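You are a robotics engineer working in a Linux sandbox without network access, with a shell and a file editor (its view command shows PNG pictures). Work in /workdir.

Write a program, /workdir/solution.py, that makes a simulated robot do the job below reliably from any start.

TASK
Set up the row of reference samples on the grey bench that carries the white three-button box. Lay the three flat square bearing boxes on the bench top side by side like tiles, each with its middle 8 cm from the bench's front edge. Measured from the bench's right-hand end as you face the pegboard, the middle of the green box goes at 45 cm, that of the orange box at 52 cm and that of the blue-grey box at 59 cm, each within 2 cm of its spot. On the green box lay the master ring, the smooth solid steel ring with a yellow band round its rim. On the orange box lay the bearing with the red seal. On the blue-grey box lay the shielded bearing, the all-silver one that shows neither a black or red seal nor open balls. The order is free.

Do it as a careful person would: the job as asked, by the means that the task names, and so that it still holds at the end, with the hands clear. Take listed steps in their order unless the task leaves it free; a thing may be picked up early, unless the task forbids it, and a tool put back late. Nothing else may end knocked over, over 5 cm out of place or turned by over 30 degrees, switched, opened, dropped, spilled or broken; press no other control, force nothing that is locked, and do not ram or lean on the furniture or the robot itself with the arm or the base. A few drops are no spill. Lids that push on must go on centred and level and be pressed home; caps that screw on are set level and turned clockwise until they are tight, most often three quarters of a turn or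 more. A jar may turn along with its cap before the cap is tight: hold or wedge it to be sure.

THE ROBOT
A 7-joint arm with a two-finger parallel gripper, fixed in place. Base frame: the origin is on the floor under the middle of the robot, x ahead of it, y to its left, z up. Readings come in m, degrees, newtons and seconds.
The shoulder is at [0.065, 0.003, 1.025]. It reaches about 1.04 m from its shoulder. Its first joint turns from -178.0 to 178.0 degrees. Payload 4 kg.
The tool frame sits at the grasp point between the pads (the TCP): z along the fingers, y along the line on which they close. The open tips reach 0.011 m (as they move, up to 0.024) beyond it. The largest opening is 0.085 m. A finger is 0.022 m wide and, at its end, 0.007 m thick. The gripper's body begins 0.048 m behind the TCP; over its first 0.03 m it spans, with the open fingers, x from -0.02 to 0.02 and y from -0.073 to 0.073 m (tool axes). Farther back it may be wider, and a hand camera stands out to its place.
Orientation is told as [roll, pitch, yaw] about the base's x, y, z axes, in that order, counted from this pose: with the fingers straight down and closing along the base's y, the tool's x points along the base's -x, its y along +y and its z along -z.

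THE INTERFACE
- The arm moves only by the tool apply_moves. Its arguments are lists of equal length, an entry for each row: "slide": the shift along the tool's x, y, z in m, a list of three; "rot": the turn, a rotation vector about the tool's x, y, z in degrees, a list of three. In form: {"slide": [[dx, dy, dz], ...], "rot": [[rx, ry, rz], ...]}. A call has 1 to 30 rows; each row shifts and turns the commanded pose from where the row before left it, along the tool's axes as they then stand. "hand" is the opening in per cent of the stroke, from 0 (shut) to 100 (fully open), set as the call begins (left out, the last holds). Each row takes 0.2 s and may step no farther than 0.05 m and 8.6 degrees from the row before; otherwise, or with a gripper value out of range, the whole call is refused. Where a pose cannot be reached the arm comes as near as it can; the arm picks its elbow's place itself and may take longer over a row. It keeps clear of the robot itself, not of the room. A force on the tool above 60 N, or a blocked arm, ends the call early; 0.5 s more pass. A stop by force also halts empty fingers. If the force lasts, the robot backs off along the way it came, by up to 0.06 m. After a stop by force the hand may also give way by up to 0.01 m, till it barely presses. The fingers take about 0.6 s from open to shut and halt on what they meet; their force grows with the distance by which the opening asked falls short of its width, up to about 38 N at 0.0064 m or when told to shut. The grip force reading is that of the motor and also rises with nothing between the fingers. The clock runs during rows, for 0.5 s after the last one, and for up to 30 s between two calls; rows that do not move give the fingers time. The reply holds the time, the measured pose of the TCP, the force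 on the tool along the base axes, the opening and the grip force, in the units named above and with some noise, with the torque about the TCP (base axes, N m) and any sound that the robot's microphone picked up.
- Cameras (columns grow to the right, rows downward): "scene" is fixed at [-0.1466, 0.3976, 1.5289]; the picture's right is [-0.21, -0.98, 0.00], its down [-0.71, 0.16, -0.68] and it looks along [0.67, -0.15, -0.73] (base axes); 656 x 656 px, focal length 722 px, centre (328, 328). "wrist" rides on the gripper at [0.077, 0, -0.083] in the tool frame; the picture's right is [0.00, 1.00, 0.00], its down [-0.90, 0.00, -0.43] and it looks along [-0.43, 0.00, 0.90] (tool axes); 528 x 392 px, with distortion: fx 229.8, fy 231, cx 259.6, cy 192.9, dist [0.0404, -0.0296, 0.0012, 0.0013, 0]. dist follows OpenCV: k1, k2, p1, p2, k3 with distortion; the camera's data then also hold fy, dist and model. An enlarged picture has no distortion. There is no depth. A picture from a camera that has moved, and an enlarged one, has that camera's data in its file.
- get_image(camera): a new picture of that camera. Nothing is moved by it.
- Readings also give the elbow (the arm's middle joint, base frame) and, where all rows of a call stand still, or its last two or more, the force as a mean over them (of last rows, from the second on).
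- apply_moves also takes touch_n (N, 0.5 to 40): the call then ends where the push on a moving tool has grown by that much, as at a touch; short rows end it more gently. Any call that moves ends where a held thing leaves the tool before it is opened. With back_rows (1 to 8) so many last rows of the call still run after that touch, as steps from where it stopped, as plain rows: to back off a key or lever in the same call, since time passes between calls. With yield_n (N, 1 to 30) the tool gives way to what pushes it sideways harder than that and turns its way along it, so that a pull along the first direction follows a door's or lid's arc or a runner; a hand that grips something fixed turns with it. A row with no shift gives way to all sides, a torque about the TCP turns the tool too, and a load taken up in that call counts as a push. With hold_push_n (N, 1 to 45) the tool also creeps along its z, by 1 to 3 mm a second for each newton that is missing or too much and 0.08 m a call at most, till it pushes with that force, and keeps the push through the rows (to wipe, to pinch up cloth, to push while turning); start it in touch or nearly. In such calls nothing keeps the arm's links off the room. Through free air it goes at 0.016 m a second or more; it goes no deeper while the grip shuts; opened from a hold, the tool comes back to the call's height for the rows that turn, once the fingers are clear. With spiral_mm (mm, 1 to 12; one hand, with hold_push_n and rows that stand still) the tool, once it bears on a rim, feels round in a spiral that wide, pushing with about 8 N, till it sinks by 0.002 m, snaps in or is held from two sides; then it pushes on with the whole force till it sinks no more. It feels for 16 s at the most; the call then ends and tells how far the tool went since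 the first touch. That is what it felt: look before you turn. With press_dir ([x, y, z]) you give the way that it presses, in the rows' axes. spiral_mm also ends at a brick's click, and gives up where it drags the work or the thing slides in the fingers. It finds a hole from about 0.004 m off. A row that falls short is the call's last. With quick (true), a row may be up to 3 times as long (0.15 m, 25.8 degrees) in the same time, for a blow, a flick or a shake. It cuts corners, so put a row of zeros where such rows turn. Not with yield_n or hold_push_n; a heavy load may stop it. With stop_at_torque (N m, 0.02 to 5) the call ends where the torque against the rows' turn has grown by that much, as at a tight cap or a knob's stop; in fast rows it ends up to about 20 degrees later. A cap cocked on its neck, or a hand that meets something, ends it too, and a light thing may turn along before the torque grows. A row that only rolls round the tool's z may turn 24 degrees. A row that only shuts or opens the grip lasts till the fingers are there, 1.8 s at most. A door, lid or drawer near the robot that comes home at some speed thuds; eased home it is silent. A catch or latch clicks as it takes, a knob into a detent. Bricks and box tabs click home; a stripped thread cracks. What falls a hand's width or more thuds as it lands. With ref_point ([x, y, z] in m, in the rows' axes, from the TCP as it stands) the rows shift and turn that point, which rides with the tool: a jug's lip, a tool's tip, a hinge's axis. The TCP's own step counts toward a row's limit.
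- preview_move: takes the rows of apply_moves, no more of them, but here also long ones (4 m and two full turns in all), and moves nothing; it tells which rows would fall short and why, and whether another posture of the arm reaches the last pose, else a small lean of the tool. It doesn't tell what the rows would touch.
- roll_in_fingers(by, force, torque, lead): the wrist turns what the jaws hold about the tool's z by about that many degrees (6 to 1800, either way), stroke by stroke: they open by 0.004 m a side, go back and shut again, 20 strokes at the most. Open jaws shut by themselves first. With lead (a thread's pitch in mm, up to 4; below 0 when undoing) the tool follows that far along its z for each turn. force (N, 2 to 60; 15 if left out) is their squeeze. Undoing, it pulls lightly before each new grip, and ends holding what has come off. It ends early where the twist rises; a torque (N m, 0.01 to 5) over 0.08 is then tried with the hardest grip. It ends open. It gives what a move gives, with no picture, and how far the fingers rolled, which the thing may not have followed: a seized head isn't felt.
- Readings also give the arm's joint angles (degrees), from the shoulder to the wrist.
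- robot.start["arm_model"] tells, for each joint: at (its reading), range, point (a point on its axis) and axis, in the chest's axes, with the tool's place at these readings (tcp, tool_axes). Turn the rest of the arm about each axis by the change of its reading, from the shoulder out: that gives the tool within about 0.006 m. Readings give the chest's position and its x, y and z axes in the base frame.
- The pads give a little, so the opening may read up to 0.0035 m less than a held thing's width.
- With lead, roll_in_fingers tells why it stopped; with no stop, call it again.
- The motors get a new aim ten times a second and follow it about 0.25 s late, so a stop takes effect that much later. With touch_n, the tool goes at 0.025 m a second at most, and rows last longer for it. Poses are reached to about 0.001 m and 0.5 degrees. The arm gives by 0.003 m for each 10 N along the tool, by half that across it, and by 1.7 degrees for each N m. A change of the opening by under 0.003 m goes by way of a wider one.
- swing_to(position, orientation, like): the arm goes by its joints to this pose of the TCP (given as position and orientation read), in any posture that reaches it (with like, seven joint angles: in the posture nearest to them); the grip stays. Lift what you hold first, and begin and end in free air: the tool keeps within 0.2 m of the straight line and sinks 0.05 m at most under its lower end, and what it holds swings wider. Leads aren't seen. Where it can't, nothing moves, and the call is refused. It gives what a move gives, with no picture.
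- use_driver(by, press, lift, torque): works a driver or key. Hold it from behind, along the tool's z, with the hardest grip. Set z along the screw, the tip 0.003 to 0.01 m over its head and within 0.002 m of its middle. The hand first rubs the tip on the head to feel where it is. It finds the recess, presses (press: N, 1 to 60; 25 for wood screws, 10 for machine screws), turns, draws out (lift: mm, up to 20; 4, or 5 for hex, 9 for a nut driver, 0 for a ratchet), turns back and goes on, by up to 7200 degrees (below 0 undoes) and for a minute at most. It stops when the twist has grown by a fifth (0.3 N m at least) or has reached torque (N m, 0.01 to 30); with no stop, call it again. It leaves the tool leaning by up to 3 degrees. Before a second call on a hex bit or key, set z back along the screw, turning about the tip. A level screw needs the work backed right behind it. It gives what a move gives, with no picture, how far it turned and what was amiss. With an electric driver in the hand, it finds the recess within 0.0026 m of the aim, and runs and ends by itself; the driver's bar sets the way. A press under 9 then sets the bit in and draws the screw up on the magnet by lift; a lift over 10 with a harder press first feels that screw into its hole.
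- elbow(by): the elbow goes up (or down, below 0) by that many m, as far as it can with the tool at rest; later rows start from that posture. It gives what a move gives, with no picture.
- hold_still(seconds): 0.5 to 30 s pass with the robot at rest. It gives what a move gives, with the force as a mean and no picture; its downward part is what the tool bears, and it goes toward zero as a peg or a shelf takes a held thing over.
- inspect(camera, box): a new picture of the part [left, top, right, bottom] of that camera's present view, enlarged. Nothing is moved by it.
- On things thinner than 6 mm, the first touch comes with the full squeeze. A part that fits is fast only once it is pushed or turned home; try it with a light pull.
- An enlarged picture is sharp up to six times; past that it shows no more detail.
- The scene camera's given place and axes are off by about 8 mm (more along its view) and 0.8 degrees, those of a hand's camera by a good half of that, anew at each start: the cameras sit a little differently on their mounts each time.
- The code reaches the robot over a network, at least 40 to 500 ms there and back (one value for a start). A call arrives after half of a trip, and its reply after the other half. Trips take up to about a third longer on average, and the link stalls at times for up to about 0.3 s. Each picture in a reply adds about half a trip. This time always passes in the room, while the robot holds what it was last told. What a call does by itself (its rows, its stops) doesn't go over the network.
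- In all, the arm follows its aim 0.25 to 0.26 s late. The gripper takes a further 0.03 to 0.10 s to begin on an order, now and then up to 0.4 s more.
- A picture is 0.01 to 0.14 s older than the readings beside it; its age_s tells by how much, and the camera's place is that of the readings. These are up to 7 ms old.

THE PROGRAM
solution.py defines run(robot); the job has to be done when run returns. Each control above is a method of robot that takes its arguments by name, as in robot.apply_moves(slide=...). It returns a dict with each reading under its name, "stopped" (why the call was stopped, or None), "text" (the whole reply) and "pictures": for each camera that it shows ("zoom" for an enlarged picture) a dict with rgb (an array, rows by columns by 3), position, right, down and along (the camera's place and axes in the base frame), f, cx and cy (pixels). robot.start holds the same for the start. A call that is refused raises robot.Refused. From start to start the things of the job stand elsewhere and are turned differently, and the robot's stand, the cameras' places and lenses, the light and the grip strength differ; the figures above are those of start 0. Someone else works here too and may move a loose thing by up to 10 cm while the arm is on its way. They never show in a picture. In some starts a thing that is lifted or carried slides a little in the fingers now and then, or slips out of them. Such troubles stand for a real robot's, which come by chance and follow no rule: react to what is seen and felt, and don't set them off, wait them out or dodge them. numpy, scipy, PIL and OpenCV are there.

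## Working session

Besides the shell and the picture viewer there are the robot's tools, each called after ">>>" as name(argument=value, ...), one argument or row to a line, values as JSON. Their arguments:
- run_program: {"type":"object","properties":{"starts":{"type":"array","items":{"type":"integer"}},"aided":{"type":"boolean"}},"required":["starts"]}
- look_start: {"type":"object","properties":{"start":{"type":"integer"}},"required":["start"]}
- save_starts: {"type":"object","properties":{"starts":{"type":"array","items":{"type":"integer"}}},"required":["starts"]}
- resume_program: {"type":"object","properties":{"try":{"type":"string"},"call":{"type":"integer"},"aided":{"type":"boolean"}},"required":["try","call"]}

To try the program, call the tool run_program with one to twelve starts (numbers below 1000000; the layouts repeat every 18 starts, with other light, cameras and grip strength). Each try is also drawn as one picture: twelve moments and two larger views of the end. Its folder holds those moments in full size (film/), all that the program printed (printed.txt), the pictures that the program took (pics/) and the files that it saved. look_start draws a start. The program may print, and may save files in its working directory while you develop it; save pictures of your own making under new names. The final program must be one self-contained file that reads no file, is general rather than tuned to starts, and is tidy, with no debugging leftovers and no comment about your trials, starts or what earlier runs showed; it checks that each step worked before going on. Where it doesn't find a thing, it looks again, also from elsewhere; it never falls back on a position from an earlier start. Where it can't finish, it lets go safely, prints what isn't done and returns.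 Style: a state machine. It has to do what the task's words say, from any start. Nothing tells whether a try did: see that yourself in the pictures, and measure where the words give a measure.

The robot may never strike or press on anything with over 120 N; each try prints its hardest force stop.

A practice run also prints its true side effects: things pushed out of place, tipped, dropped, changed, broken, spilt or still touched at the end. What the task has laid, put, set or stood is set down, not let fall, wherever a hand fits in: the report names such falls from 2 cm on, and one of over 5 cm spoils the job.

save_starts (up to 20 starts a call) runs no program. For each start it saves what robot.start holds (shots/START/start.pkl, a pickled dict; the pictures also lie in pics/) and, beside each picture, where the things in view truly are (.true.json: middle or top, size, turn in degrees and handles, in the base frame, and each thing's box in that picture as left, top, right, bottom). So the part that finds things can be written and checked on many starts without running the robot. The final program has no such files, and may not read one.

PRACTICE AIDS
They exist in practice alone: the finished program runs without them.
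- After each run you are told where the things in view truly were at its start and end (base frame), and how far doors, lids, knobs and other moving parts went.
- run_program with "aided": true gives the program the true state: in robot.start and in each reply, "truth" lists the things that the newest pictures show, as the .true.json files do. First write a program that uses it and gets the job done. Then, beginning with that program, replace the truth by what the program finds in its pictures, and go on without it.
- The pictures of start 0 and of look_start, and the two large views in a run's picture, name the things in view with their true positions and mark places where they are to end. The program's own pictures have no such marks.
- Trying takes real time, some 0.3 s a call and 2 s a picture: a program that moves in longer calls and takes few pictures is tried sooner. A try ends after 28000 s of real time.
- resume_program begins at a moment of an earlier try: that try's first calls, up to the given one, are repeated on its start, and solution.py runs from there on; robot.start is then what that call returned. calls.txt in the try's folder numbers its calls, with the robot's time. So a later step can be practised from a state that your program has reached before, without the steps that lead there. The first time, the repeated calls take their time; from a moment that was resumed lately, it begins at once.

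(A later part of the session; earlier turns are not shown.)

>>> run_program(
  starts=[101,102,103,104,105,106,107,108,109,110],
  aided=false,
)

```text
start 101: the program ran to its end; ended at 313 s after 163 calls; force stops 0; side effects: none; picture: runs/015_start101/film.png
truly, at the start (base frame, m): bearing box middle [0.184, 0.508, 0.811], turned -45.0 degrees; width bench top top [0.412, 0.564, 0.8], turned -45.0 degrees; bearing box middle [0.305, 0.402, 0.811], turned -45.0 degrees; bearing box middle [0.418, 0.289, 0.81], turned -45.0 degrees; width master ring middle [0.298, 0.538, 0.808], turned -124.0 degrees; red sealed bearing middle [0.506, 0.171, 0.808], turned -99.0 degrees; shielded bearing middle [0.517, 0.395, 0.808], turned -19.0 degrees; inner ring middle [0.506, 0.171, 0.808], turned to -0.0 degrees (shut 0.0, open 360.0); width gauge start button middle [0.635, 0.232, 0.858], slid to -0.0 (shut 0.0, open 0.004); width gauge zero button middle [0.677, 0.275, 0.858], slid to -0.0 (shut 0.0, open 0.004); m-six by twenty-two cap screw middle [0.519, 0.309, 0.805], turned -25.0 degrees; width bench upper right drawer key middle [0.525, -0.098, 0.713], turned to -0.0 degrees (shut 0.0, open 90.0); air fitting middle [0.78, 0.069, 0.808], turned -12.0 degrees; width gauge stop button middle [0.72, 0.317, 0.858], slid to -0.0 (shut 0.0, open 0.004); m-six by twenty-two cap screw middle [0.597, 0.369, 0.805], turned 35.0 degrees; air fitting middle [0.804, 0.04, 0.808], turned 111.0 degrees
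truly, at the end (base frame, m): bearing box middle [0.403, 0.139, 0.811], turned -45.0 degrees; width bench top top [0.412, 0.564, 0.8], turned -45.0 degrees; bearing box middle [0.351, 0.19, 0.811], turned -45.0 degrees; bearing box middle [0.301, 0.242, 0.81], turned -46.0 degrees; width master ring middle [0.403, 0.136, 0.83], turned -94.0 degrees; red sealed bearing middle [0.351, 0.189, 0.83], turned -115.0 degrees; shielded bearing middle [0.301, 0.24, 0.829], turned -18.0 degrees; inner ring middle [0.351, 0.189, 0.83], turned to -0.1 degrees (shut 0.0, open 360.0); inner ring middle [0.301, 0.24, 0.829], turned to -0.0 degrees (shut 0.0, open 360.0); m-six by twenty-two cap screw middle [0.519, 0.309, 0.805], turned -25.0 degrees; open bearing middle [0.432, 0.417, 0.808], turned -171.0 degrees; inner ring middle [0.432, 0.417, 0.808], turned to -0.0 degrees (shut 0.0, open 360.0); width gauge start button middle [0.635, 0.232, 0.858], slid to -0.0 (shut 0.0, open 0.004); inner ring middle [0.372, 0.477, 0.808], turned to -0.0 degrees (shut 0.0, open 360.0); black sealed bearing middle [0.372, 0.477, 0.808], turned 9.0 degrees; m-six by twenty-two cap screw middle [0.597, 0.369, 0.805], turned 35.0 degrees
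truly, parts that move: inner ring turns from 0 (shut) to 360 (open) degrees: -0 at the start, -0 to -0 on the way, -0 at the end; width gauge start button slides from 0 (shut) to 4 (open) mm: -0 at the start, -0 to -0 on the way, -0 at the end; width gauge zero button slides from 0 (shut) to 4 (open) mm: -0 at the start, -0 to -0 on the way, -0 at the end; width bench upper right drawer key turns from 0 (shut) to 90 (open) degrees: -0 at the start, -0 to -0 on the way, -0 at the end; width gauge stop button slides from 0 (shut) to 4 (open) mm: -0 at the start, -0 to -0 on the way, -0 at the end; inner ring turns from 0 (shut) to 360 (open) degrees: -0 at the start, -0 to -0 on the way, -0 at the end; inner ring turns from 0 (shut) to 360 (open) degrees: -0 at the start, -0 to -0 on the way, -0 at the end; inner ring turns from 0 (shut) to 360 (open) degrees: -0 at the start, -0 to -0 on the way, -0 at the end
The row of samples is set up.
sea:ma sea:ma app:gr app:or app:bl app:ma app:re app:sh che

start 102: the program ran to its end; ended at 387 s after 187 calls; force stops 0; side effects: none; picture: runs/015_start102/film.png
truly, at the start (base frame, m): bearing box middle [0.169, 0.524, 0.811], turned -45.0 degrees; width bench top top [0.412, 0.564, 0.8], turned -45.0 degrees; bearing box middle [0.289, 0.418, 0.811], turned -45.0 degrees; bearing box middle [0.402, 0.305, 0.81], turned -45.0 degrees; width master ring middle [0.275, 0.55, 0.808], turned -53.0 degrees; red sealed bearing middle [0.489, 0.179, 0.808], turned 44.0 degrees; shielded bearing middle [0.501, 0.411, 0.808], turned -19.0 degrees; inner ring middle [0.489, 0.179, 0.808], turned to -0.0 degrees (shut 0.0, open 360.0); m-six by twenty-two cap screw middle [0.504, 0.325, 0.805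], turned -25.0 degrees; width gauge start button middle [0.635, 0.232, 0.858], slid to -0.0 (shut 0.0, open 0.004); inner ring middle [0.416, 0.432, 0.808], turned to -0.0 degrees (shut 0.0, open 360.0); open bearing middle [0.416, 0.432, 0.808], turned -171.0 degrees; inner ring middle [0.501, 0.411, 0.808], turned to -0.0 degrees (shut 0.0, open 360.0); width gauge zero button middle [0.677, 0.275, 0.858], slid to -0.0 (shut 0.0, open 0.004); m-six by twenty-two cap screw middle [0.581, 0.384, 0.805], turned 35.0 degrees; inner ring middle [0.356, 0.492, 0.808], turned to -0.0 degrees (shut 0.0, open 360.0)
truly, at the end (base frame, m): bearing box middle [0.399, 0.14, 0.811], turned -135.0 degrees; bearing box middle [0.348, 0.192, 0.811], turned -45.0 degrees; bearing box middle [0.3, 0.241, 0.81], turned -45.0 degrees; width master ring middle [0.399, 0.142, 0.83], turned -52.0 degrees; red sealed bearing middle [0.348, 0.194, 0.83], turned 15.0 degrees; shielded bearing middle [0.299, 0.241, 0.829], turned -34.0 degrees; inner ring middle [0.348, 0.194, 0.83], turned to -0.0 degrees (shut 0.0, open 360.0); inner ring middle [0.299, 0.241, 0.829], turned to -0.0 degrees (shut 0.0, open 360.0); m-six by twenty-two cap screw middle [0.504, 0.325, 0.805], turned -25.0 degrees; inner ring middle [0.416, 0.432, 0.808], turned to -0.0 degrees (shut 0.0, open 360.0); open bearing middle [0.416, 0.432, 0.808], turned -171.0 degrees; width gauge start button middle [0.635, 0.232, 0.858], slid to -0.0 (shut 0.0, open 0.004); inner ring middle [0.356, 0.492, 0.808], turned to -0.0 degrees (shut 0.0, open 360.0); black sealed bearing middle [0.356, 0.492, 0.808], turned 9.0 degrees; m-six by twenty-two cap screw middle [0.581, 0.384, 0.805], turned 35.0 degrees; width gauge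 zero button middle [0.677, 0.275, 0.858], slid to -0.0 (shut 0.0, open 0.004)
truly, parts that move: inner ring turns from 0 (shut) to 360 (open) degrees: -0 at the start, -0 to -0 on the way, -0 at the end; width gauge start button slides from 0 (shut) to 4 (open) mm: -0 at the start, -0 to -0 on the way, -0 at the end; inner ring turns from 0 (shut) to 360 (open) degrees: -0 at the start, -0 to -0 on the way, -0 at the end; inner ring turns from 0 (shut) to 360 (open) degrees: -0 at the start, -0 to -0 on the way, 0 at the end; width gauge zero button slides from 0 (shut) to 4 (open) mm: -0 at the start, -0 to -0 on the way, -0 at the end; inner ring turns from 0 (shut) to 360 (open) degrees: -0 at the start, -0 to -0 on the way, -0 at the end; width gauge stop button slides from 0 (shut) to 4 (open) mm: -0 at the start, -0 to -0 on the way, -0 at the end; width bench upper right drawer key turns from 0 (shut) to 90 (open) degrees: -0 at the start, -0 to -0 on the way, -0 at the end
The row of samples is set up.
sea:ma sea:ma sea:ma sea:ma app:gr app:or app:bl app:ma app:re app:sh che

start 103: the program ran to its end; ended at 375 s after 171 calls; force stops 0; side effects: none; picture: runs/015_start103/film.png
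truly, at the start (base frame, m): bearing box middle [0.264, 0.5, 0.811], turned -45.0 degrees; width bench top top [0.447, 0.599, 0.8], turned -45.0 degrees; bearing box middle [0.384, 0.394, 0.811], turned -45.0 degrees; bearing box middle [0.497, 0.281, 0.81], turned -45.0 degrees; width master ring middle [0.391, 0.528, 0.808], turned 72.0 degrees; red sealed bearing middle [0.543, 0.208, 0.808], turned -8.0 degrees; shielded bearing middle [0.596, 0.387, 0.808], turned -19.0 degrees; inner ring middle [0.543, 0.208, 0.808], turned to -0.0 degrees (shut 0.0, open 360.0); width gauge start button middle [0.67, 0.267, 0.858], slid to -0.0 (shut 0.0, open 0.004); m-six by twenty-two cap screw middle [0.599, 0.301, 0.805], turned -25.0 degrees; inner ring middle [0.511, 0.408, 0.808], turned to -0.0 degrees (shut 0.0, open 360.0); open bearing middle [0.511, 0.408, 0.808], turned -171.0 degrees; inner ring middle [0.596, 0.387, 0.808], turned to -0.0 degrees (shut 0.0, open 360.0); inner ring middle [0.451, 0.468, 0.808], turned to -0.0 degrees (shut 0.0, open 360.0); black sealed bearing middle [0.451, 0.468, 0.808], turned 9.0 degrees; width gauge zero button middle [0.713, 0.31, 0.858], slid to -0.0 (shut 0.0, open 0.004)
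truly, at the end (base frame, m): bearing box middle [0.439, 0.174, 0.811], turned -45.0 degrees; bearing box middle [0.387, 0.225, 0.811], turned -45.0 degrees; bearing box middle [0.337, 0.274, 0.81], turned -45.0 degrees; width master ring middle [0.438, 0.173, 0.83], turned 116.0 degrees; red sealed bearing middle [0.386, 0.225, 0.83], turned -9.0 degrees; shielded bearing middle [0.335, 0.274, 0.829], turned -18.0 degrees; inner ring middle [0.386, 0.225, 0.83], turned to -0.5 degrees (shut 0.0, open 360.0); inner ring middle [0.335, 0.274, 0.829], turned to -0.0 degrees (shut 0.0, open 360.0); inner ring middle [0.511, 0.408, 0.808], turned to -0.0 degrees (shut 0.0, open 360.0); open bearing middle [0.511, 0.408, 0.808], turned -171.0 degrees; m-six by twenty-two cap screw middle [0.599, 0.301, 0.805], turned -25.0 degrees; inner ring middle [0.451, 0.468, 0.808], turned to -0.0 degrees (shut 0.0, open 360.0); black sealed bearing middle [0.451, 0.468, 0.808], turned 9.0 degrees; width gauge start button middle [0.67, 0.267, 0.858], slid to -0.0 (shut 0.0, open 0.004); width gauge zero button middle [0.713, 0.31, 0.858], slid to -0.0 (shut 0.0, open 0.004); locating mandrel middle [0.532, 0.507, 0.817], turned -45.0 degrees
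truly, parts that move: inner ring turns from 0 (shut) to 360 (open) degrees: -0 at the start, -0.5 to -0 on the way, -0.5 at the end; width gauge start button slides from 0 (shut) to 4 (open) mm: -0 at the start, -0 to -0 on the way, -0 at the end; inner ring turns from 0 (shut) to 360 (open) degrees: -0 at the start, -0 to -0 on the way, -0 at the end; inner ring turns from 0 (shut) to 360 (open) degrees: -0 at the start, -0 to -0 on the way, -0 at the end; inner ring turns from 0 (shut) to 360 (open) degrees: -0 at the start, -0 to -0 on the way, -0 at the end; width gauge zero button slides from 0 (shut) to 4 (open) mm: -0 at the start, -0 to -0 on the way, -0 at the end; inner ring turns from 0 (shut) to 360 (open) degrees: -0 at the start, -0 to -0 on the way, -0 at the end; inner ring turns from 0 (shut) to 360 (open) degrees: -0.5 at the start, -0.5 to -0.5 on the way, -0.5 at the end
The row of samples is set up.
sea:ma sea:ma app:gr app:or app:bl mis app:bl app:ma app:re app:sh che

start 104: the program ran to its end; ended at 333 s after 162 calls; force stops 0; side effects: none; picture: runs/015_start104/film.png
truly, at the start (base frame, m): bearing box middle [0.305, 0.53, 0.811], turned -45.0 degrees; bearing box middle [0.425, 0.424, 0.811], turned -45.0 degrees; bearing box middle [0.538, 0.311, 0.81], turned -45.0 degrees; width master ring middle [0.432, 0.558, 0.808], turned 72.0 degrees; red sealed bearing middle [0.65, 0.174, 0.808], turned 45.0 degrees; shielded bearing middle [0.637, 0.417, 0.808], turned -19.0 degrees
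truly, at the end (base frame, m): bearing box middle [0.473, 0.21, 0.811], turned -45.0 degrees; bearing box middle [0.419, 0.262, 0.811], turned -46.0 degrees; bearing box middle [0.371, 0.312, 0.81], turned -45.0 degrees; width master ring middle [0.474, 0.211, 0.83], turned 116.0 degrees; red sealed bearing middle [0.419, 0.263, 0.83], turned 63.0 degrees; shielded bearing middle [0.369, 0.312, 0.829], turned -34.0 degrees; inner ring middle [0.419, 0.263, 0.83], turned to 0.4 degrees (shut 0.0, open 360.0); inner ring middle [0.369, 0.312, 0.829], turned to 0.0 degrees (shut 0.0, open 360.0); inner ring middle [0.552, 0.438, 0.808], turned to -0.0 degrees (shut 0.0, open 360.0); open bearing middle [0.552, 0.438, 0.808], turned -171.0 degrees; m-six by twenty-two cap screw middle [0.64, 0.331, 0.805], turned -25.0 degrees; inner ring middle [0.492, 0.498, 0.808], turned to -0.0 degrees (shut 0.0, open 360.0); black sealed bearing middle [0.492, 0.498, 0.808], turned 9.0 degrees; width gauge start button middle [0.706, 0.303, 0.858], slid to -0.0 (shut 0.0, open 0.004); locating mandrel middle [0.573, 0.537, 0.817], turned -45.0 degrees; width gauge zero button middle [0.748, 0.345, 0.858], slid to -0.0 (shut 0.0, open 0.004)
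truly, parts that move: inner ring turns from 0 (shut) to 360 (open) degrees: -0 at the start, -0 to -0 on the way, -0 at the end; inner ring turns from 0 (shut) to 360 (open) degrees: -0 at the start, -0 to -0 on the way, -0 at the end; inner ring turns from 0 (shut) to 360 (open) degrees: -0 at the start, -0 to -0 on the way, -0 at the end; width gauge start button slides from 0 (shut) to 4 (open) mm: -0 at the start, -0 to -0 on the way, -0 at the end; width gauge zero button slides from 0 (shut) to 4 (open) mm: -0 at the start, -0 to -0 on the way, -0 at the end; inner ring turns from 0 (shut) to 360 (open) degrees: -0 at the start, -0 to -0 on the way, -0 at the end; width bench upper right drawer slides from 0 (shut) to 300 (open) mm: 0 at the start, 0 to 0 on the way, 0 at the end; inner ring turns from 0 (shut) to 360 (open) degrees: -0 at the start, -0 to -0 on the way, -0 at the end
The row of samples is set up.
sea:ma sea:ma app:gr app:or app:bl app:ma app:re app:sh che

start 105: the program ran to its end; ended at 377 s after 175 calls; force stops 0; side effects: none; picture: runs/015_start105/film.png
truly, at the start (base frame, m): bearing box middle [0.301, 0.533, 0.811], turned -45.0 degrees; width bench top top [0.482, 0.635, 0.8], turned -45.0 degrees; bearing box middle [0.421, 0.427, 0.811], turned -45.0 degrees; bearing box middle [0.534, 0.314, 0.81], turned -45.0 degrees; width master ring middle [0.428, 0.562, 0.808], turned 72.0 degrees; red sealed bearing middle [0.64, 0.154, 0.808], turned -142.0 degrees; shielded bearing middle [0.633, 0.42, 0.808], turned -19.0 degrees
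truly, at the end (base frame, m): bearing box middle [0.473, 0.209, 0.811], turned -45.0 degrees; width bench top top [0.482, 0.635, 0.8], turned -45.0 degrees; bearing box middle [0.422, 0.26, 0.811], turned -135.0 degrees; bearing box middle [0.371, 0.309, 0.81], turned -45.0 degrees; width master ring middle [0.472, 0.208, 0.83], turned 117.0 degrees; red sealed bearing middle [0.422, 0.259, 0.83], turned -142.0 degrees; shielded bearing middle [0.371, 0.306, 0.829], turned -40.0 degrees; inner ring middle [0.422, 0.259, 0.83], turned to 0.0 degrees (shut 0.0, open 360.0); inner ring middle [0.371, 0.306, 0.829], turned to 1.4 degrees (shut 0.0, open 360.0); open bearing middle [0.549, 0.441, 0.808], turned -171.0 degrees; inner ring middle [0.549, 0.441, 0.808], turned to -0.0 degrees (shut 0.0, open 360.0); m-six by twenty-two cap screw middle [0.636, 0.334, 0.805], turned -25.0 degrees; black sealed bearing middle [0.488, 0.502, 0.808], turned 9.0 degrees; inner ring middle [0.488, 0.502, 0.808], turned to -0.0 degrees (shut 0.0, open 360.0); width gauge start button middle [0.706, 0.303, 0.858], slid to -0.0 (shut 0.0, open 0.004); locating mandrel middle [0.57, 0.54, 0.817], turned -45.0 degrees
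truly, parts that move: inner ring turns from 0 (shut) to 360 (open) degrees: -0 at the start, -0 to -0 on the way, -0 at the end; inner ring turns from 0 (shut) to 360 (open) degrees: -0 at the start, -0 to -0 on the way, -0 at the end; inner ring turns from 0 (shut) to 360 (open) degrees: -0 at the start, -0 to -0 on the way, -0 at the end; width gauge start button slides from 0 (shut) to 4 (open) mm: -0 at the start, -0 to -0 on the way, -0 at the end; width gauge zero button slides from 0 (shut) to 4 (open) mm: -0 at the start, -0 to -0 on the way, -0 at the end; inner ring turns from 0 (shut) to 360 (open) degrees: -0 at the start, -0 to -0 on the way, -0 at the end; inner ring turns from 0 (shut) to 360 (open) degrees: -0 at the start, -0 to -0 on the way, -0 at the end; inner ring turns from 0 (shut) to 360 (open) degrees: -0 at the start, -0 to -0 on the way, -0 at the end
The row of samples is set up.
sea:ma sea:ma sea:re app:gr app:or mis app:or app:bl app:ma app:re app:sh che

start 106: the program ran to its end; ended at 338 s after 158 calls; force stops 0; side effects: none; picture: runs/015_start106/film.png
truly, at the start (base frame, m): bearing box middle [0.242, 0.451, 0.811], turned -45.0 degrees; width bench top top [0.412, 0.564, 0.8], turned -45.0 degrees; bearing box middle [0.363, 0.345, 0.811], turned -45.0 degrees; bearing box middle [0.476, 0.231, 0.81], turned -45.0 degrees; width master ring middle [0.346, 0.477, 0.808], turned 138.0 degrees; red sealed bearing middle [0.575, 0.09, 0.808], turned -45.0 degrees; shielded bearing middle [0.575, 0.338, 0.808], turned -19.0 degrees
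truly, at the end (base frame, m): bearing box middle [0.402, 0.137, 0.811], turned -45.0 degrees; width bench top top [0.412, 0.564, 0.8], turned -45.0 degrees; bearing box middle [0.35, 0.19, 0.811], turned -45.0 degrees; bearing box middle [0.3, 0.238, 0.81], turned -45.0 degrees; width master ring middle [0.402, 0.136, 0.83], turned 153.0 degrees; red sealed bearing middle [0.349, 0.19, 0.83], turned -45.0 degrees; shielded bearing middle [0.299, 0.238, 0.829], turned -18.0 degrees; inner ring middle [0.349, 0.19, 0.83], turned to -0.0 degrees (shut 0.0, open 360.0); inner ring middle [0.299, 0.238, 0.829], turned to -0.0 degrees (shut 0.0, open 360.0); inner ring middle [0.49, 0.359, 0.808], turned to -0.0 degrees (shut 0.0, open 360.0); open bearing middle [0.49, 0.359, 0.808], turned -171.0 degrees; inner ring middle [0.43, 0.419, 0.808], turned to -0.0 degrees (shut 0.0, open 360.0); black sealed bearing middle [0.43, 0.419, 0.808], turned 9.0 degrees; width gauge start button middle [0.635, 0.232, 0.858], slid to -0.0 (shut 0.0, open 0.004); locating mandrel middle [0.511, 0.458, 0.817], turned -45.0 degrees; width gauge zero button middle [0.677, 0.275, 0.858], slid to -0.0 (shut 0.0, open 0.004)
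truly, parts that move: inner ring turns from 0 (shut) to 360 (open) degrees: -0 at the start, -0 to -0 on the way, -0 at the end; inner ring turns from 0 (shut) to 360 (open) degrees: -0 at the start, -0 to -0 on the way, -0 at the end; inner ring turns from 0 (shut) to 360 (open) degrees: -0 at the start, -0 to -0 on the way, -0 at the end; width gauge start button slides from 0 (shut) to 4 (open) mm: -0 at the start, -0 to -0 on the way, -0 at the end; width gauge zero button slides from 0 (shut) to 4 (open) mm: -0 at the start, -0 to -0 on the way, -0 at the end; inner ring turns from 0 (shut) to 360 (open) degrees: -0 at the start, -0 to -0 on the way, 0 at the end; width bench upper right drawer slides from 0 (shut) to 300 (open) mm: 0 at the start, 0 to 0 on the way, 0 at the end; width gauge stop button slides from 0 (shut) to 4 (open) mm: -0 at the start, -0 to -0 on the way, -0 at the end
The row of samples is set up.
sea:ma sea:ma sea:re app:gr app:or app:bl app:ma app:re app:sh che

start 107: the program ran to its end; ended at 309 s after 166 calls; force stops 0; side effects: none; picture: runs/015_start107/film.png
truly, at the start (base frame, m): bearing box middle [0.344, 0.49, 0.811], turned -45.0 degrees; width bench top top [0.518, 0.599, 0.8], turned -45.0 degrees; bearing box middle [0.464, 0.384, 0.811], turned -45.0 degrees; bearing box middle [0.578, 0.271, 0.81], turned -45.0 degrees; width master ring middle [0.471, 0.518, 0.808], turned 72.0 degrees; red sealed bearing middle [0.663, 0.163, 0.808], turned -97.0 degrees; shielded bearing middle [0.677, 0.377, 0.808], turned -19.0 degrees; black sealed bearing middle [0.532, 0.458, 0.808], turned 9.0 degrees; inner ring middle [0.532, 0.458, 0.808], turned to -0.0 degrees (shut 0.0, open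 360.0); open bearing middle [0.592, 0.398, 0.808], turned -171.0 degrees; inner ring middle [0.592, 0.398, 0.808], turned to -0.0 degrees (shut 0.0, open 360.0); inner ring middle [0.663, 0.163, 0.808], turned to -0.0 degrees (shut 0.0, open 360.0); m-six by twenty-two cap screw middle [0.679, 0.291, 0.805], turned -25.0 degrees; inner ring middle [0.677, 0.377, 0.808], turned to -0.0 degrees (shut 0.0, open 360.0); width gauge start button middle [0.741, 0.268, 0.858], slid to -0.0 (shut 0.0, open 0.004); locating mandrel middle [0.613, 0.497, 0.817], turned -45.0 degrees
truly, at the end (base frame, m): bearing box middle [0.506, 0.174, 0.811], turned -45.0 degrees; width bench top top [0.518, 0.599, 0.8], turned -45.0 degrees; bearing box middle [0.455, 0.227, 0.811], turned -45.0 degrees; bearing box middle [0.406, 0.273, 0.81], turned -45.0 degrees; width master ring middle [0.507, 0.174, 0.83], turned 116.0 degrees; red sealed bearing middle [0.454, 0.226, 0.83], turned -51.0 degrees; shielded bearing middle [0.406, 0.272, 0.829], turned -45.0 degrees; inner ring middle [0.454, 0.226, 0.83], turned to 0.0 degrees (shut 0.0, open 360.0); inner ring middle [0.406, 0.272, 0.829], turned to 0.4 degrees (shut 0.0, open 360.0); open bearing middle [0.592, 0.398, 0.808], turned -171.0 degrees; inner ring middle [0.592, 0.398, 0.808], turned to -0.0 degrees (shut 0.0, open 360.0); m-six by twenty-two cap screw middle [0.679, 0.291, 0.805], turned -25.0 degrees; black sealed bearing middle [0.532, 0.458, 0.808], turned 9.0 degrees; inner ring middle [0.532, 0.458, 0.808], turned to -0.0 degrees (shut 0.0, open 360.0); width gauge start button middle [0.741, 0.268, 0.858], slid to -0.0 (shut 0.0, open 0.004); locating mandrel middle [0.613, 0.497, 0.817], turned -45.0 degrees
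truly, parts that move: inner ring turns from 0 (shut) to 360 (open) degrees: -0 at the start, -0 to -0 on the way, -0 at the end; inner ring turns from 0 (shut) to 360 (open) degrees: -0 at the start, -0 to -0 on the way, -0 at the end; inner ring turns from 0 (shut) to 360 (open) degrees: -0 at the start, -0 to -0 on the way, -0 at the end; inner ring turns from 0 (shut) to 360 (open) degrees: -0 at the start, -0 to -0 on the way, -0 at the end; width gauge start button slides from 0 (shut) to 4 (open) mm: -0 at the start, -0 to -0 on the way, -0 at the end; width gauge zero button slides from 0 (shut) to 4 (open) mm: -0 at the start, -0 to -0 on the way, -0 at the end; width gauge stop button slides from 0 (shut) to 4 (open) mm: -0 at the start, -0 to -0 on the way, -0 at the end; inner ring turns from 0 (shut) to 360 (open) degrees: -0 at the start, -0 to -0 on the way, -0 at the end
The row of samples is set up.
sea:ma sea:ma app:gr app:or app:bl app:ma app:re app:sh che

start 108: the program ran to its end; ended at 308 s after 160 calls; force stops 0; side effects: none; picture: runs/015_start108/film.png
truly, at the start (base frame, m): bearing box middle [0.269, 0.495, 0.811], turned -45.0 degrees; width bench top top [0.447, 0.599, 0.8], turned -45.0 degrees; bearing box middle [0.389, 0.389, 0.811], turned -45.0 degrees; bearing box middle [0.502, 0.276, 0.81], turned -45.0 degrees; width master ring middle [0.396, 0.523, 0.808], turned 72.0 degrees; red sealed bearing middle [0.583, 0.156, 0.808], turned -17.0 degrees; shielded bearing middle [0.601, 0.382, 0.808], turned -19.0 degrees; inner ring middle [0.583, 0.156, 0.808], turned to -0.0 degrees (shut 0.0, open 360.0); m-six by twenty-two cap screw middle [0.604, 0.296, 0.805], turned -25.0 degrees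; width gauge start button middle [0.67, 0.268, 0.858], slid to -0.0 (shut 0.0, open 0.004); inner ring middle [0.516, 0.403, 0.808], turned to -0.0 degrees (shut 0.0, open 360.0); open bearing middle [0.516, 0.403, 0.808], turned -171.0 degrees; inner ring middle [0.601, 0.382, 0.808], turned to -0.0 degrees (shut 0.0, open 360.0); black sealed bearing middle [0.456, 0.463, 0.808], turned 9.0 degrees; inner ring middle [0.456, 0.463, 0.808], turned to -0.0 degrees (shut 0.0, open 360.0); width gauge zero button middle [0.713, 0.31, 0.858], slid to -0.0 (shut 0.0, open 0.004)
truly, at the end (base frame, m): bearing box middle [0.437, 0.174, 0.811], turned -45.0 degrees; width bench top top [0.447, 0.599, 0.8], turned -45.0 degrees; bearing box middle [0.386, 0.226, 0.811], turned -45.0 degrees; bearing box middle [0.336, 0.277, 0.81], turned -44.0 degrees; width master ring middle [0.436, 0.175, 0.83], turned 132.0 degrees; red sealed bearing middle [0.385, 0.226, 0.83], turned -17.0 degrees; shielded bearing middle [0.334, 0.277, 0.829], turned -39.0 degrees; inner ring middle [0.385, 0.226, 0.83], turned to -0.0 degrees (shut 0.0, open 360.0); inner ring middle [0.334, 0.277, 0.829], turned to 1.5 degrees (shut 0.0, open 360.0); inner ring middle [0.516, 0.403, 0.808], turned to -0.0 degrees (shut 0.0, open 360.0); open bearing middle [0.516, 0.403, 0.808], turned -171.0 degrees; m-six by twenty-two cap screw middle [0.604, 0.296, 0.805], turned -25.0 degrees; black sealed bearing middle [0.456, 0.463, 0.808], turned 9.0 degrees; inner ring middle [0.456, 0.463, 0.808], turned to -0.0 degrees (shut 0.0, open 360.0); width gauge start button middle [0.67, 0.268, 0.858], slid to -0.0 (shut 0.0, open 0.004); locating mandrel middle [0.537, 0.502, 0.817], turned -45.0 degrees
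truly, parts that move: inner ring turns from 0 (shut) to 360 (open) degrees: -0 at the start, -0 to -0 on the way, -0 at the end; width gauge start button slides from 0 (shut) to 4 (open) mm: -0 at the start, -0 to -0 on the way, -0 at the end; inner ring turns from 0 (shut) to 360 (open) degrees: -0 at the start, -0 to -0 on the way, -0 at the end; inner ring turns from 0 (shut) to 360 (open) degrees: -0 at the start, -0 to -0 on the way, -0 at the end; inner ring turns from 0 (shut) to 360 (open) degrees: -0 at the start, -0 to -0 on the way, -0 at the end; width gauge zero button slides from 0 (shut) to 4 (open) mm: -0 at the start, -0 to -0 on the way, -0 at the end; width gauge stop button slides from 0 (shut) to 4 (open) mm: -0 at the start, -0 to -0 on the way, -0 at the end; inner ring turns from 0 (shut) to 360 (open) degrees: -0 at the start, -0 to -0 on the way, -0 at the end
The row of samples is set up.
sea:ma sea:ma app:gr app:or app:bl app:ma app:re app:sh che

start 109: the program ran to its end; ended at 381 s after 191 calls; force stops 0; side effects: none; picture: runs/015_start109/film.png
truly, at the start (base frame, m): bearing box middle [0.254, 0.58, 0.811], turned -45.0 degrees; bearing box middle [0.375, 0.474, 0.811], turned -45.0 degrees; bearing box middle [0.488, 0.361, 0.81], turned -45.0 degrees; width master ring middle [0.382, 0.608, 0.808], turned 72.0 degrees; red sealed bearing middle [0.591, 0.212, 0.808], turned 90.0 degrees; shielded bearing middle [0.587, 0.467, 0.808], turned -19.0 degrees; inner ring middle [0.591, 0.212, 0.808], turned to -0.0 degrees (shut 0.0, open 360.0); width bench upper right drawer key middle [0.595, -0.028, 0.713], turned to -0.0 degrees (shut 0.0, open 90.0); width gauge start button middle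 [0.706, 0.303, 0.858], slid to -0.0 (shut 0.0, open 0.004); m-six by twenty-two cap screw middle [0.589, 0.381, 0.805], turned -25.0 degrees
truly, at the end (base frame, m): bearing box middle [0.471, 0.211, 0.811], turned -45.0 degrees; bearing box middle [0.42, 0.261, 0.811], turned -45.0 degrees; bearing box middle [0.371, 0.31, 0.81], turned -45.0 degrees; width master ring middle [0.471, 0.21, 0.83], turned 109.0 degrees; red sealed bearing middle [0.419, 0.262, 0.83], turned 63.0 degrees; shielded bearing middle [0.369, 0.31, 0.829], turned -91.0 degrees; inner ring middle [0.419, 0.262, 0.83], turned to 0.5 degrees (shut 0.0, open 360.0); inner ring middle [0.369, 0.31, 0.829], turned to 0.1 degrees (shut 0.0, open 360.0); m-six by twenty-two cap screw middle [0.589, 0.381, 0.805], turned -25.0 degrees; open bearing middle [0.502, 0.488, 0.808], turned -171.0 degrees; inner ring middle [0.502, 0.488, 0.808], turned to -0.0 degrees (shut 0.0, open 360.0); width gauge start button middle [0.706, 0.303, 0.858], slid to -0.0 (shut 0.0, open 0.004); inner ring middle [0.442, 0.548, 0.808], turned to -0.0 degrees (shut 0.0, open 360.0); black sealed bearing middle [0.442, 0.548, 0.808], turned 9.0 degrees; m-six by twenty-two cap screw middle [0.667, 0.44, 0.805], turned 35.0 degrees; width gauge zero button middle [0.748, 0.345, 0.858], slid to -0.0 (shut 0.0, open 0.004)
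truly, parts that move: inner ring turns from 0 (shut) to 360 (open) degrees: -0 at the start, -0 to -0 on the way, -0 at the end; width bench upper right drawer key turns from 0 (shut) to 90 (open) degrees: -0 at the start, -0 to -0 on the way, -0 at the end; width gauge start button slides from 0 (shut) to 4 (open) mm: -0 at the start, -0 to -0 on the way, -0 at the end; inner ring turns from 0 (shut) to 360 (open) degrees: -0 at the start, -0 to -0 on the way, -0 at the end; inner ring turns from 0 (shut) to 360 (open) degrees: -0 at the start, -0 to -0 on the way, -0 at the end; inner ring turns from 0 (shut) to 360 (open) degrees: -0 at the start, -0 to -0 on the way, 0 at the end; inner ring turns from 0 (shut) to 360 (open) degrees: -0 at the start, -0 to -0 on the way, -0 at the end; width gauge zero button slides from 0 (shut) to 4 (open) mm: -0 at the start, -0 to -0 on the way, -0 at the end
The row of samples is set up.
sea:ma sea:ma app:gr app:or rec:or app:or app:bl app:ma rec:ma app:ma app:re app:sh che

start 110: the program ran to its end; ended at 307 s after 159 calls; force stops 0; side effects: none; picture: runs/015_start110/film.png
truly, at the start (base frame, m): bearing box middle [0.217, 0.617, 0.811], turned -45.0 degrees; width bench top top [0.447, 0.67, 0.8], turned -45.0 degrees; bearing box middle [0.337, 0.511, 0.811], turned -45.0 degrees; bearing box middle [0.45, 0.398, 0.81], turned -45.0 degrees; width master ring middle [0.327, 0.639, 0.808], turned -59.0 degrees; red sealed bearing middle [0.549, 0.257, 0.808], turned -45.0 degrees; shielded bearing middle [0.549, 0.504, 0.808], turned -19.0 degrees; inner ring middle [0.549, 0.257, 0.808], turned to -0.0 degrees (shut 0.0, open 360.0); width bench upper right drawer key middle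 [0.56, 0.008, 0.713], turned to -0.0 degrees (shut 0.0, open 90.0); width gauge start button middle [0.67, 0.338, 0.858], slid to -0.0 (shut 0.0, open 0.004); air fitting middle [0.815, 0.175, 0.808], turned -12.0 degrees; m-six by twenty-two cap screw middle [0.552, 0.418, 0.805], turned -25.0 degrees; width gauge zero button middle [0.713, 0.381, 0.858], slid to -0.0 (shut 0.0, open 0.004); width bench upper right drawer middle [0.642, 0.097, 0.652], slid to 0.0 (shut 0.0, open 0.3); air fitting middle [0.839, 0.146, 0.808], turned 111.0 degrees
truly, at the end (base frame, m): bearing box middle [0.435, 0.246, 0.811], turned -45.0 degrees; width bench top top [0.447, 0.67, 0.8], turned -45.0 degrees; bearing box middle [0.385, 0.297, 0.811], turned -45.0 degrees; bearing box middle [0.334, 0.346, 0.81], turned -45.0 degrees; width master ring middle [0.435, 0.245, 0.83], turned -59.0 degrees; red sealed bearing middle [0.385, 0.296, 0.83], turned -14.0 degrees; shielded bearing middle [0.334, 0.345, 0.829], turned -34.0 degrees; inner ring middle [0.385, 0.296, 0.83], turned to 0.0 degrees (shut 0.0, open 360.0); inner ring middle [0.334, 0.345, 0.829], turned to -0.0 degrees (shut 0.0, open 360.0); m-six by twenty-two cap screw middle [0.552, 0.418, 0.805], turned -25.0 degrees; open bearing middle [0.464, 0.526, 0.808], turned -171.0 degrees; inner ring middle [0.464, 0.526, 0.808], turned to -0.0 degrees (shut 0.0, open 360.0); black sealed bearing middle [0.404, 0.586, 0.808], turned 9.0 degrees; inner ring middle [0.404, 0.586, 0.808], turned to -0.0 degrees (shut 0.0, open 360.0); m-six by twenty-two cap screw middle [0.629, 0.478, 0.805], turned 35.0 degrees; width gauge zero button middle [0.713, 0.381, 0.858], slid to -0.0 (shut 0.0, open 0.004)
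truly, parts that move: inner ring turns from 0 (shut) to 360 (open) degrees: -0 at the start, -0 to -0 on the way, -0 at the end; width bench upper right drawer key turns from 0 (shut) to 90 (open) degrees: -0 at the start, -0 to -0 on the way, -0 at the end; width gauge start button slides from 0 (shut) to 4 (open) mm: -0 at the start, -0 to -0 on the way, -0 at the end; width gauge zero button slides from 0 (shut) to 4 (open) mm: -0 at the start, -0 to -0 on the way, -0 at the end; width bench upper right drawer slides from 0 (shut) to 300 (open) mm: 0 at the start, 0 to 0 on the way, 0 at the end; inner ring turns from 0 (shut) to 360 (open) degrees: -0 at the start, -0 to -0 on the way, -0 at the end; inner ring turns from 0 (shut) to 360 (open) degrees: -0 at the start, -0 to -0 on the way, -0 at the end; inner ring turns from 0 (shut) to 360 (open) degrees: -0 at the start, -0 to -0 on the way, -0 at the end
The row of samples is set up.
sea:ma sea:ma app:gr app:or app:bl app:ma app:re app:sh che
```

```bash
cd /workdir && ls && cat mk.sh && wc -l src/*.py && cat lg.sh
```

```text
collect.py
core.py
dbg.py
dev.py
ed.py
hooks.py
hooks2.py
lg.sh
mk.sh
mkh.sh
mkh2.sh
mkset.py
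pics
resume.py
runs
shots
slides.py
solution.py
src
src_v1
start0
t1.py
t10.py
t11.py
t12.py
t13.py
t14.py
t15.py
t16.py
t17.py
t18.py
t19.py
t2.py
t20.py
t21.py
t3.py
t4.py
t5.py
t6.py
t7.py
t8.py
t9.py
util.py
view
#!/bin/bash
cd /workdir
if [ "$1" = final ]; then cat src/[a-y]_*.py > solution.py; else cat src/[a-y]_*.py dbg.py > solution.py; fi
python -c "import ast;ast.parse(open('solution.py').read())" && wc -l solution.py
   71 src/a_head.py
  169 src/b_camera.py
  206 src/c_boxes.py
  108 src/d_rings.py
   71 src/e_bench.py
  110 src/f_room.py
  139 src/g_arm.py
  330 src/h_scene.py
  370 src/i_job.py
 1574 total
#!/bin/bash
# lg.sh run from-pattern nlines
grep -v -E "view [0-9]|STATE plan|rows=[0-9]+ touch=None hand=None.*j7=-?[0-9]+ $" /workdir/runs/$1/log.txt | grep -A$3 -m1 -E "$2" | head -$3 | sed -E 's/apply_moves //; s/touch=None //; s/hand=None //; s/ tilt=0//; s/ q=1.00//' | cut -c1-${4:-170}
```

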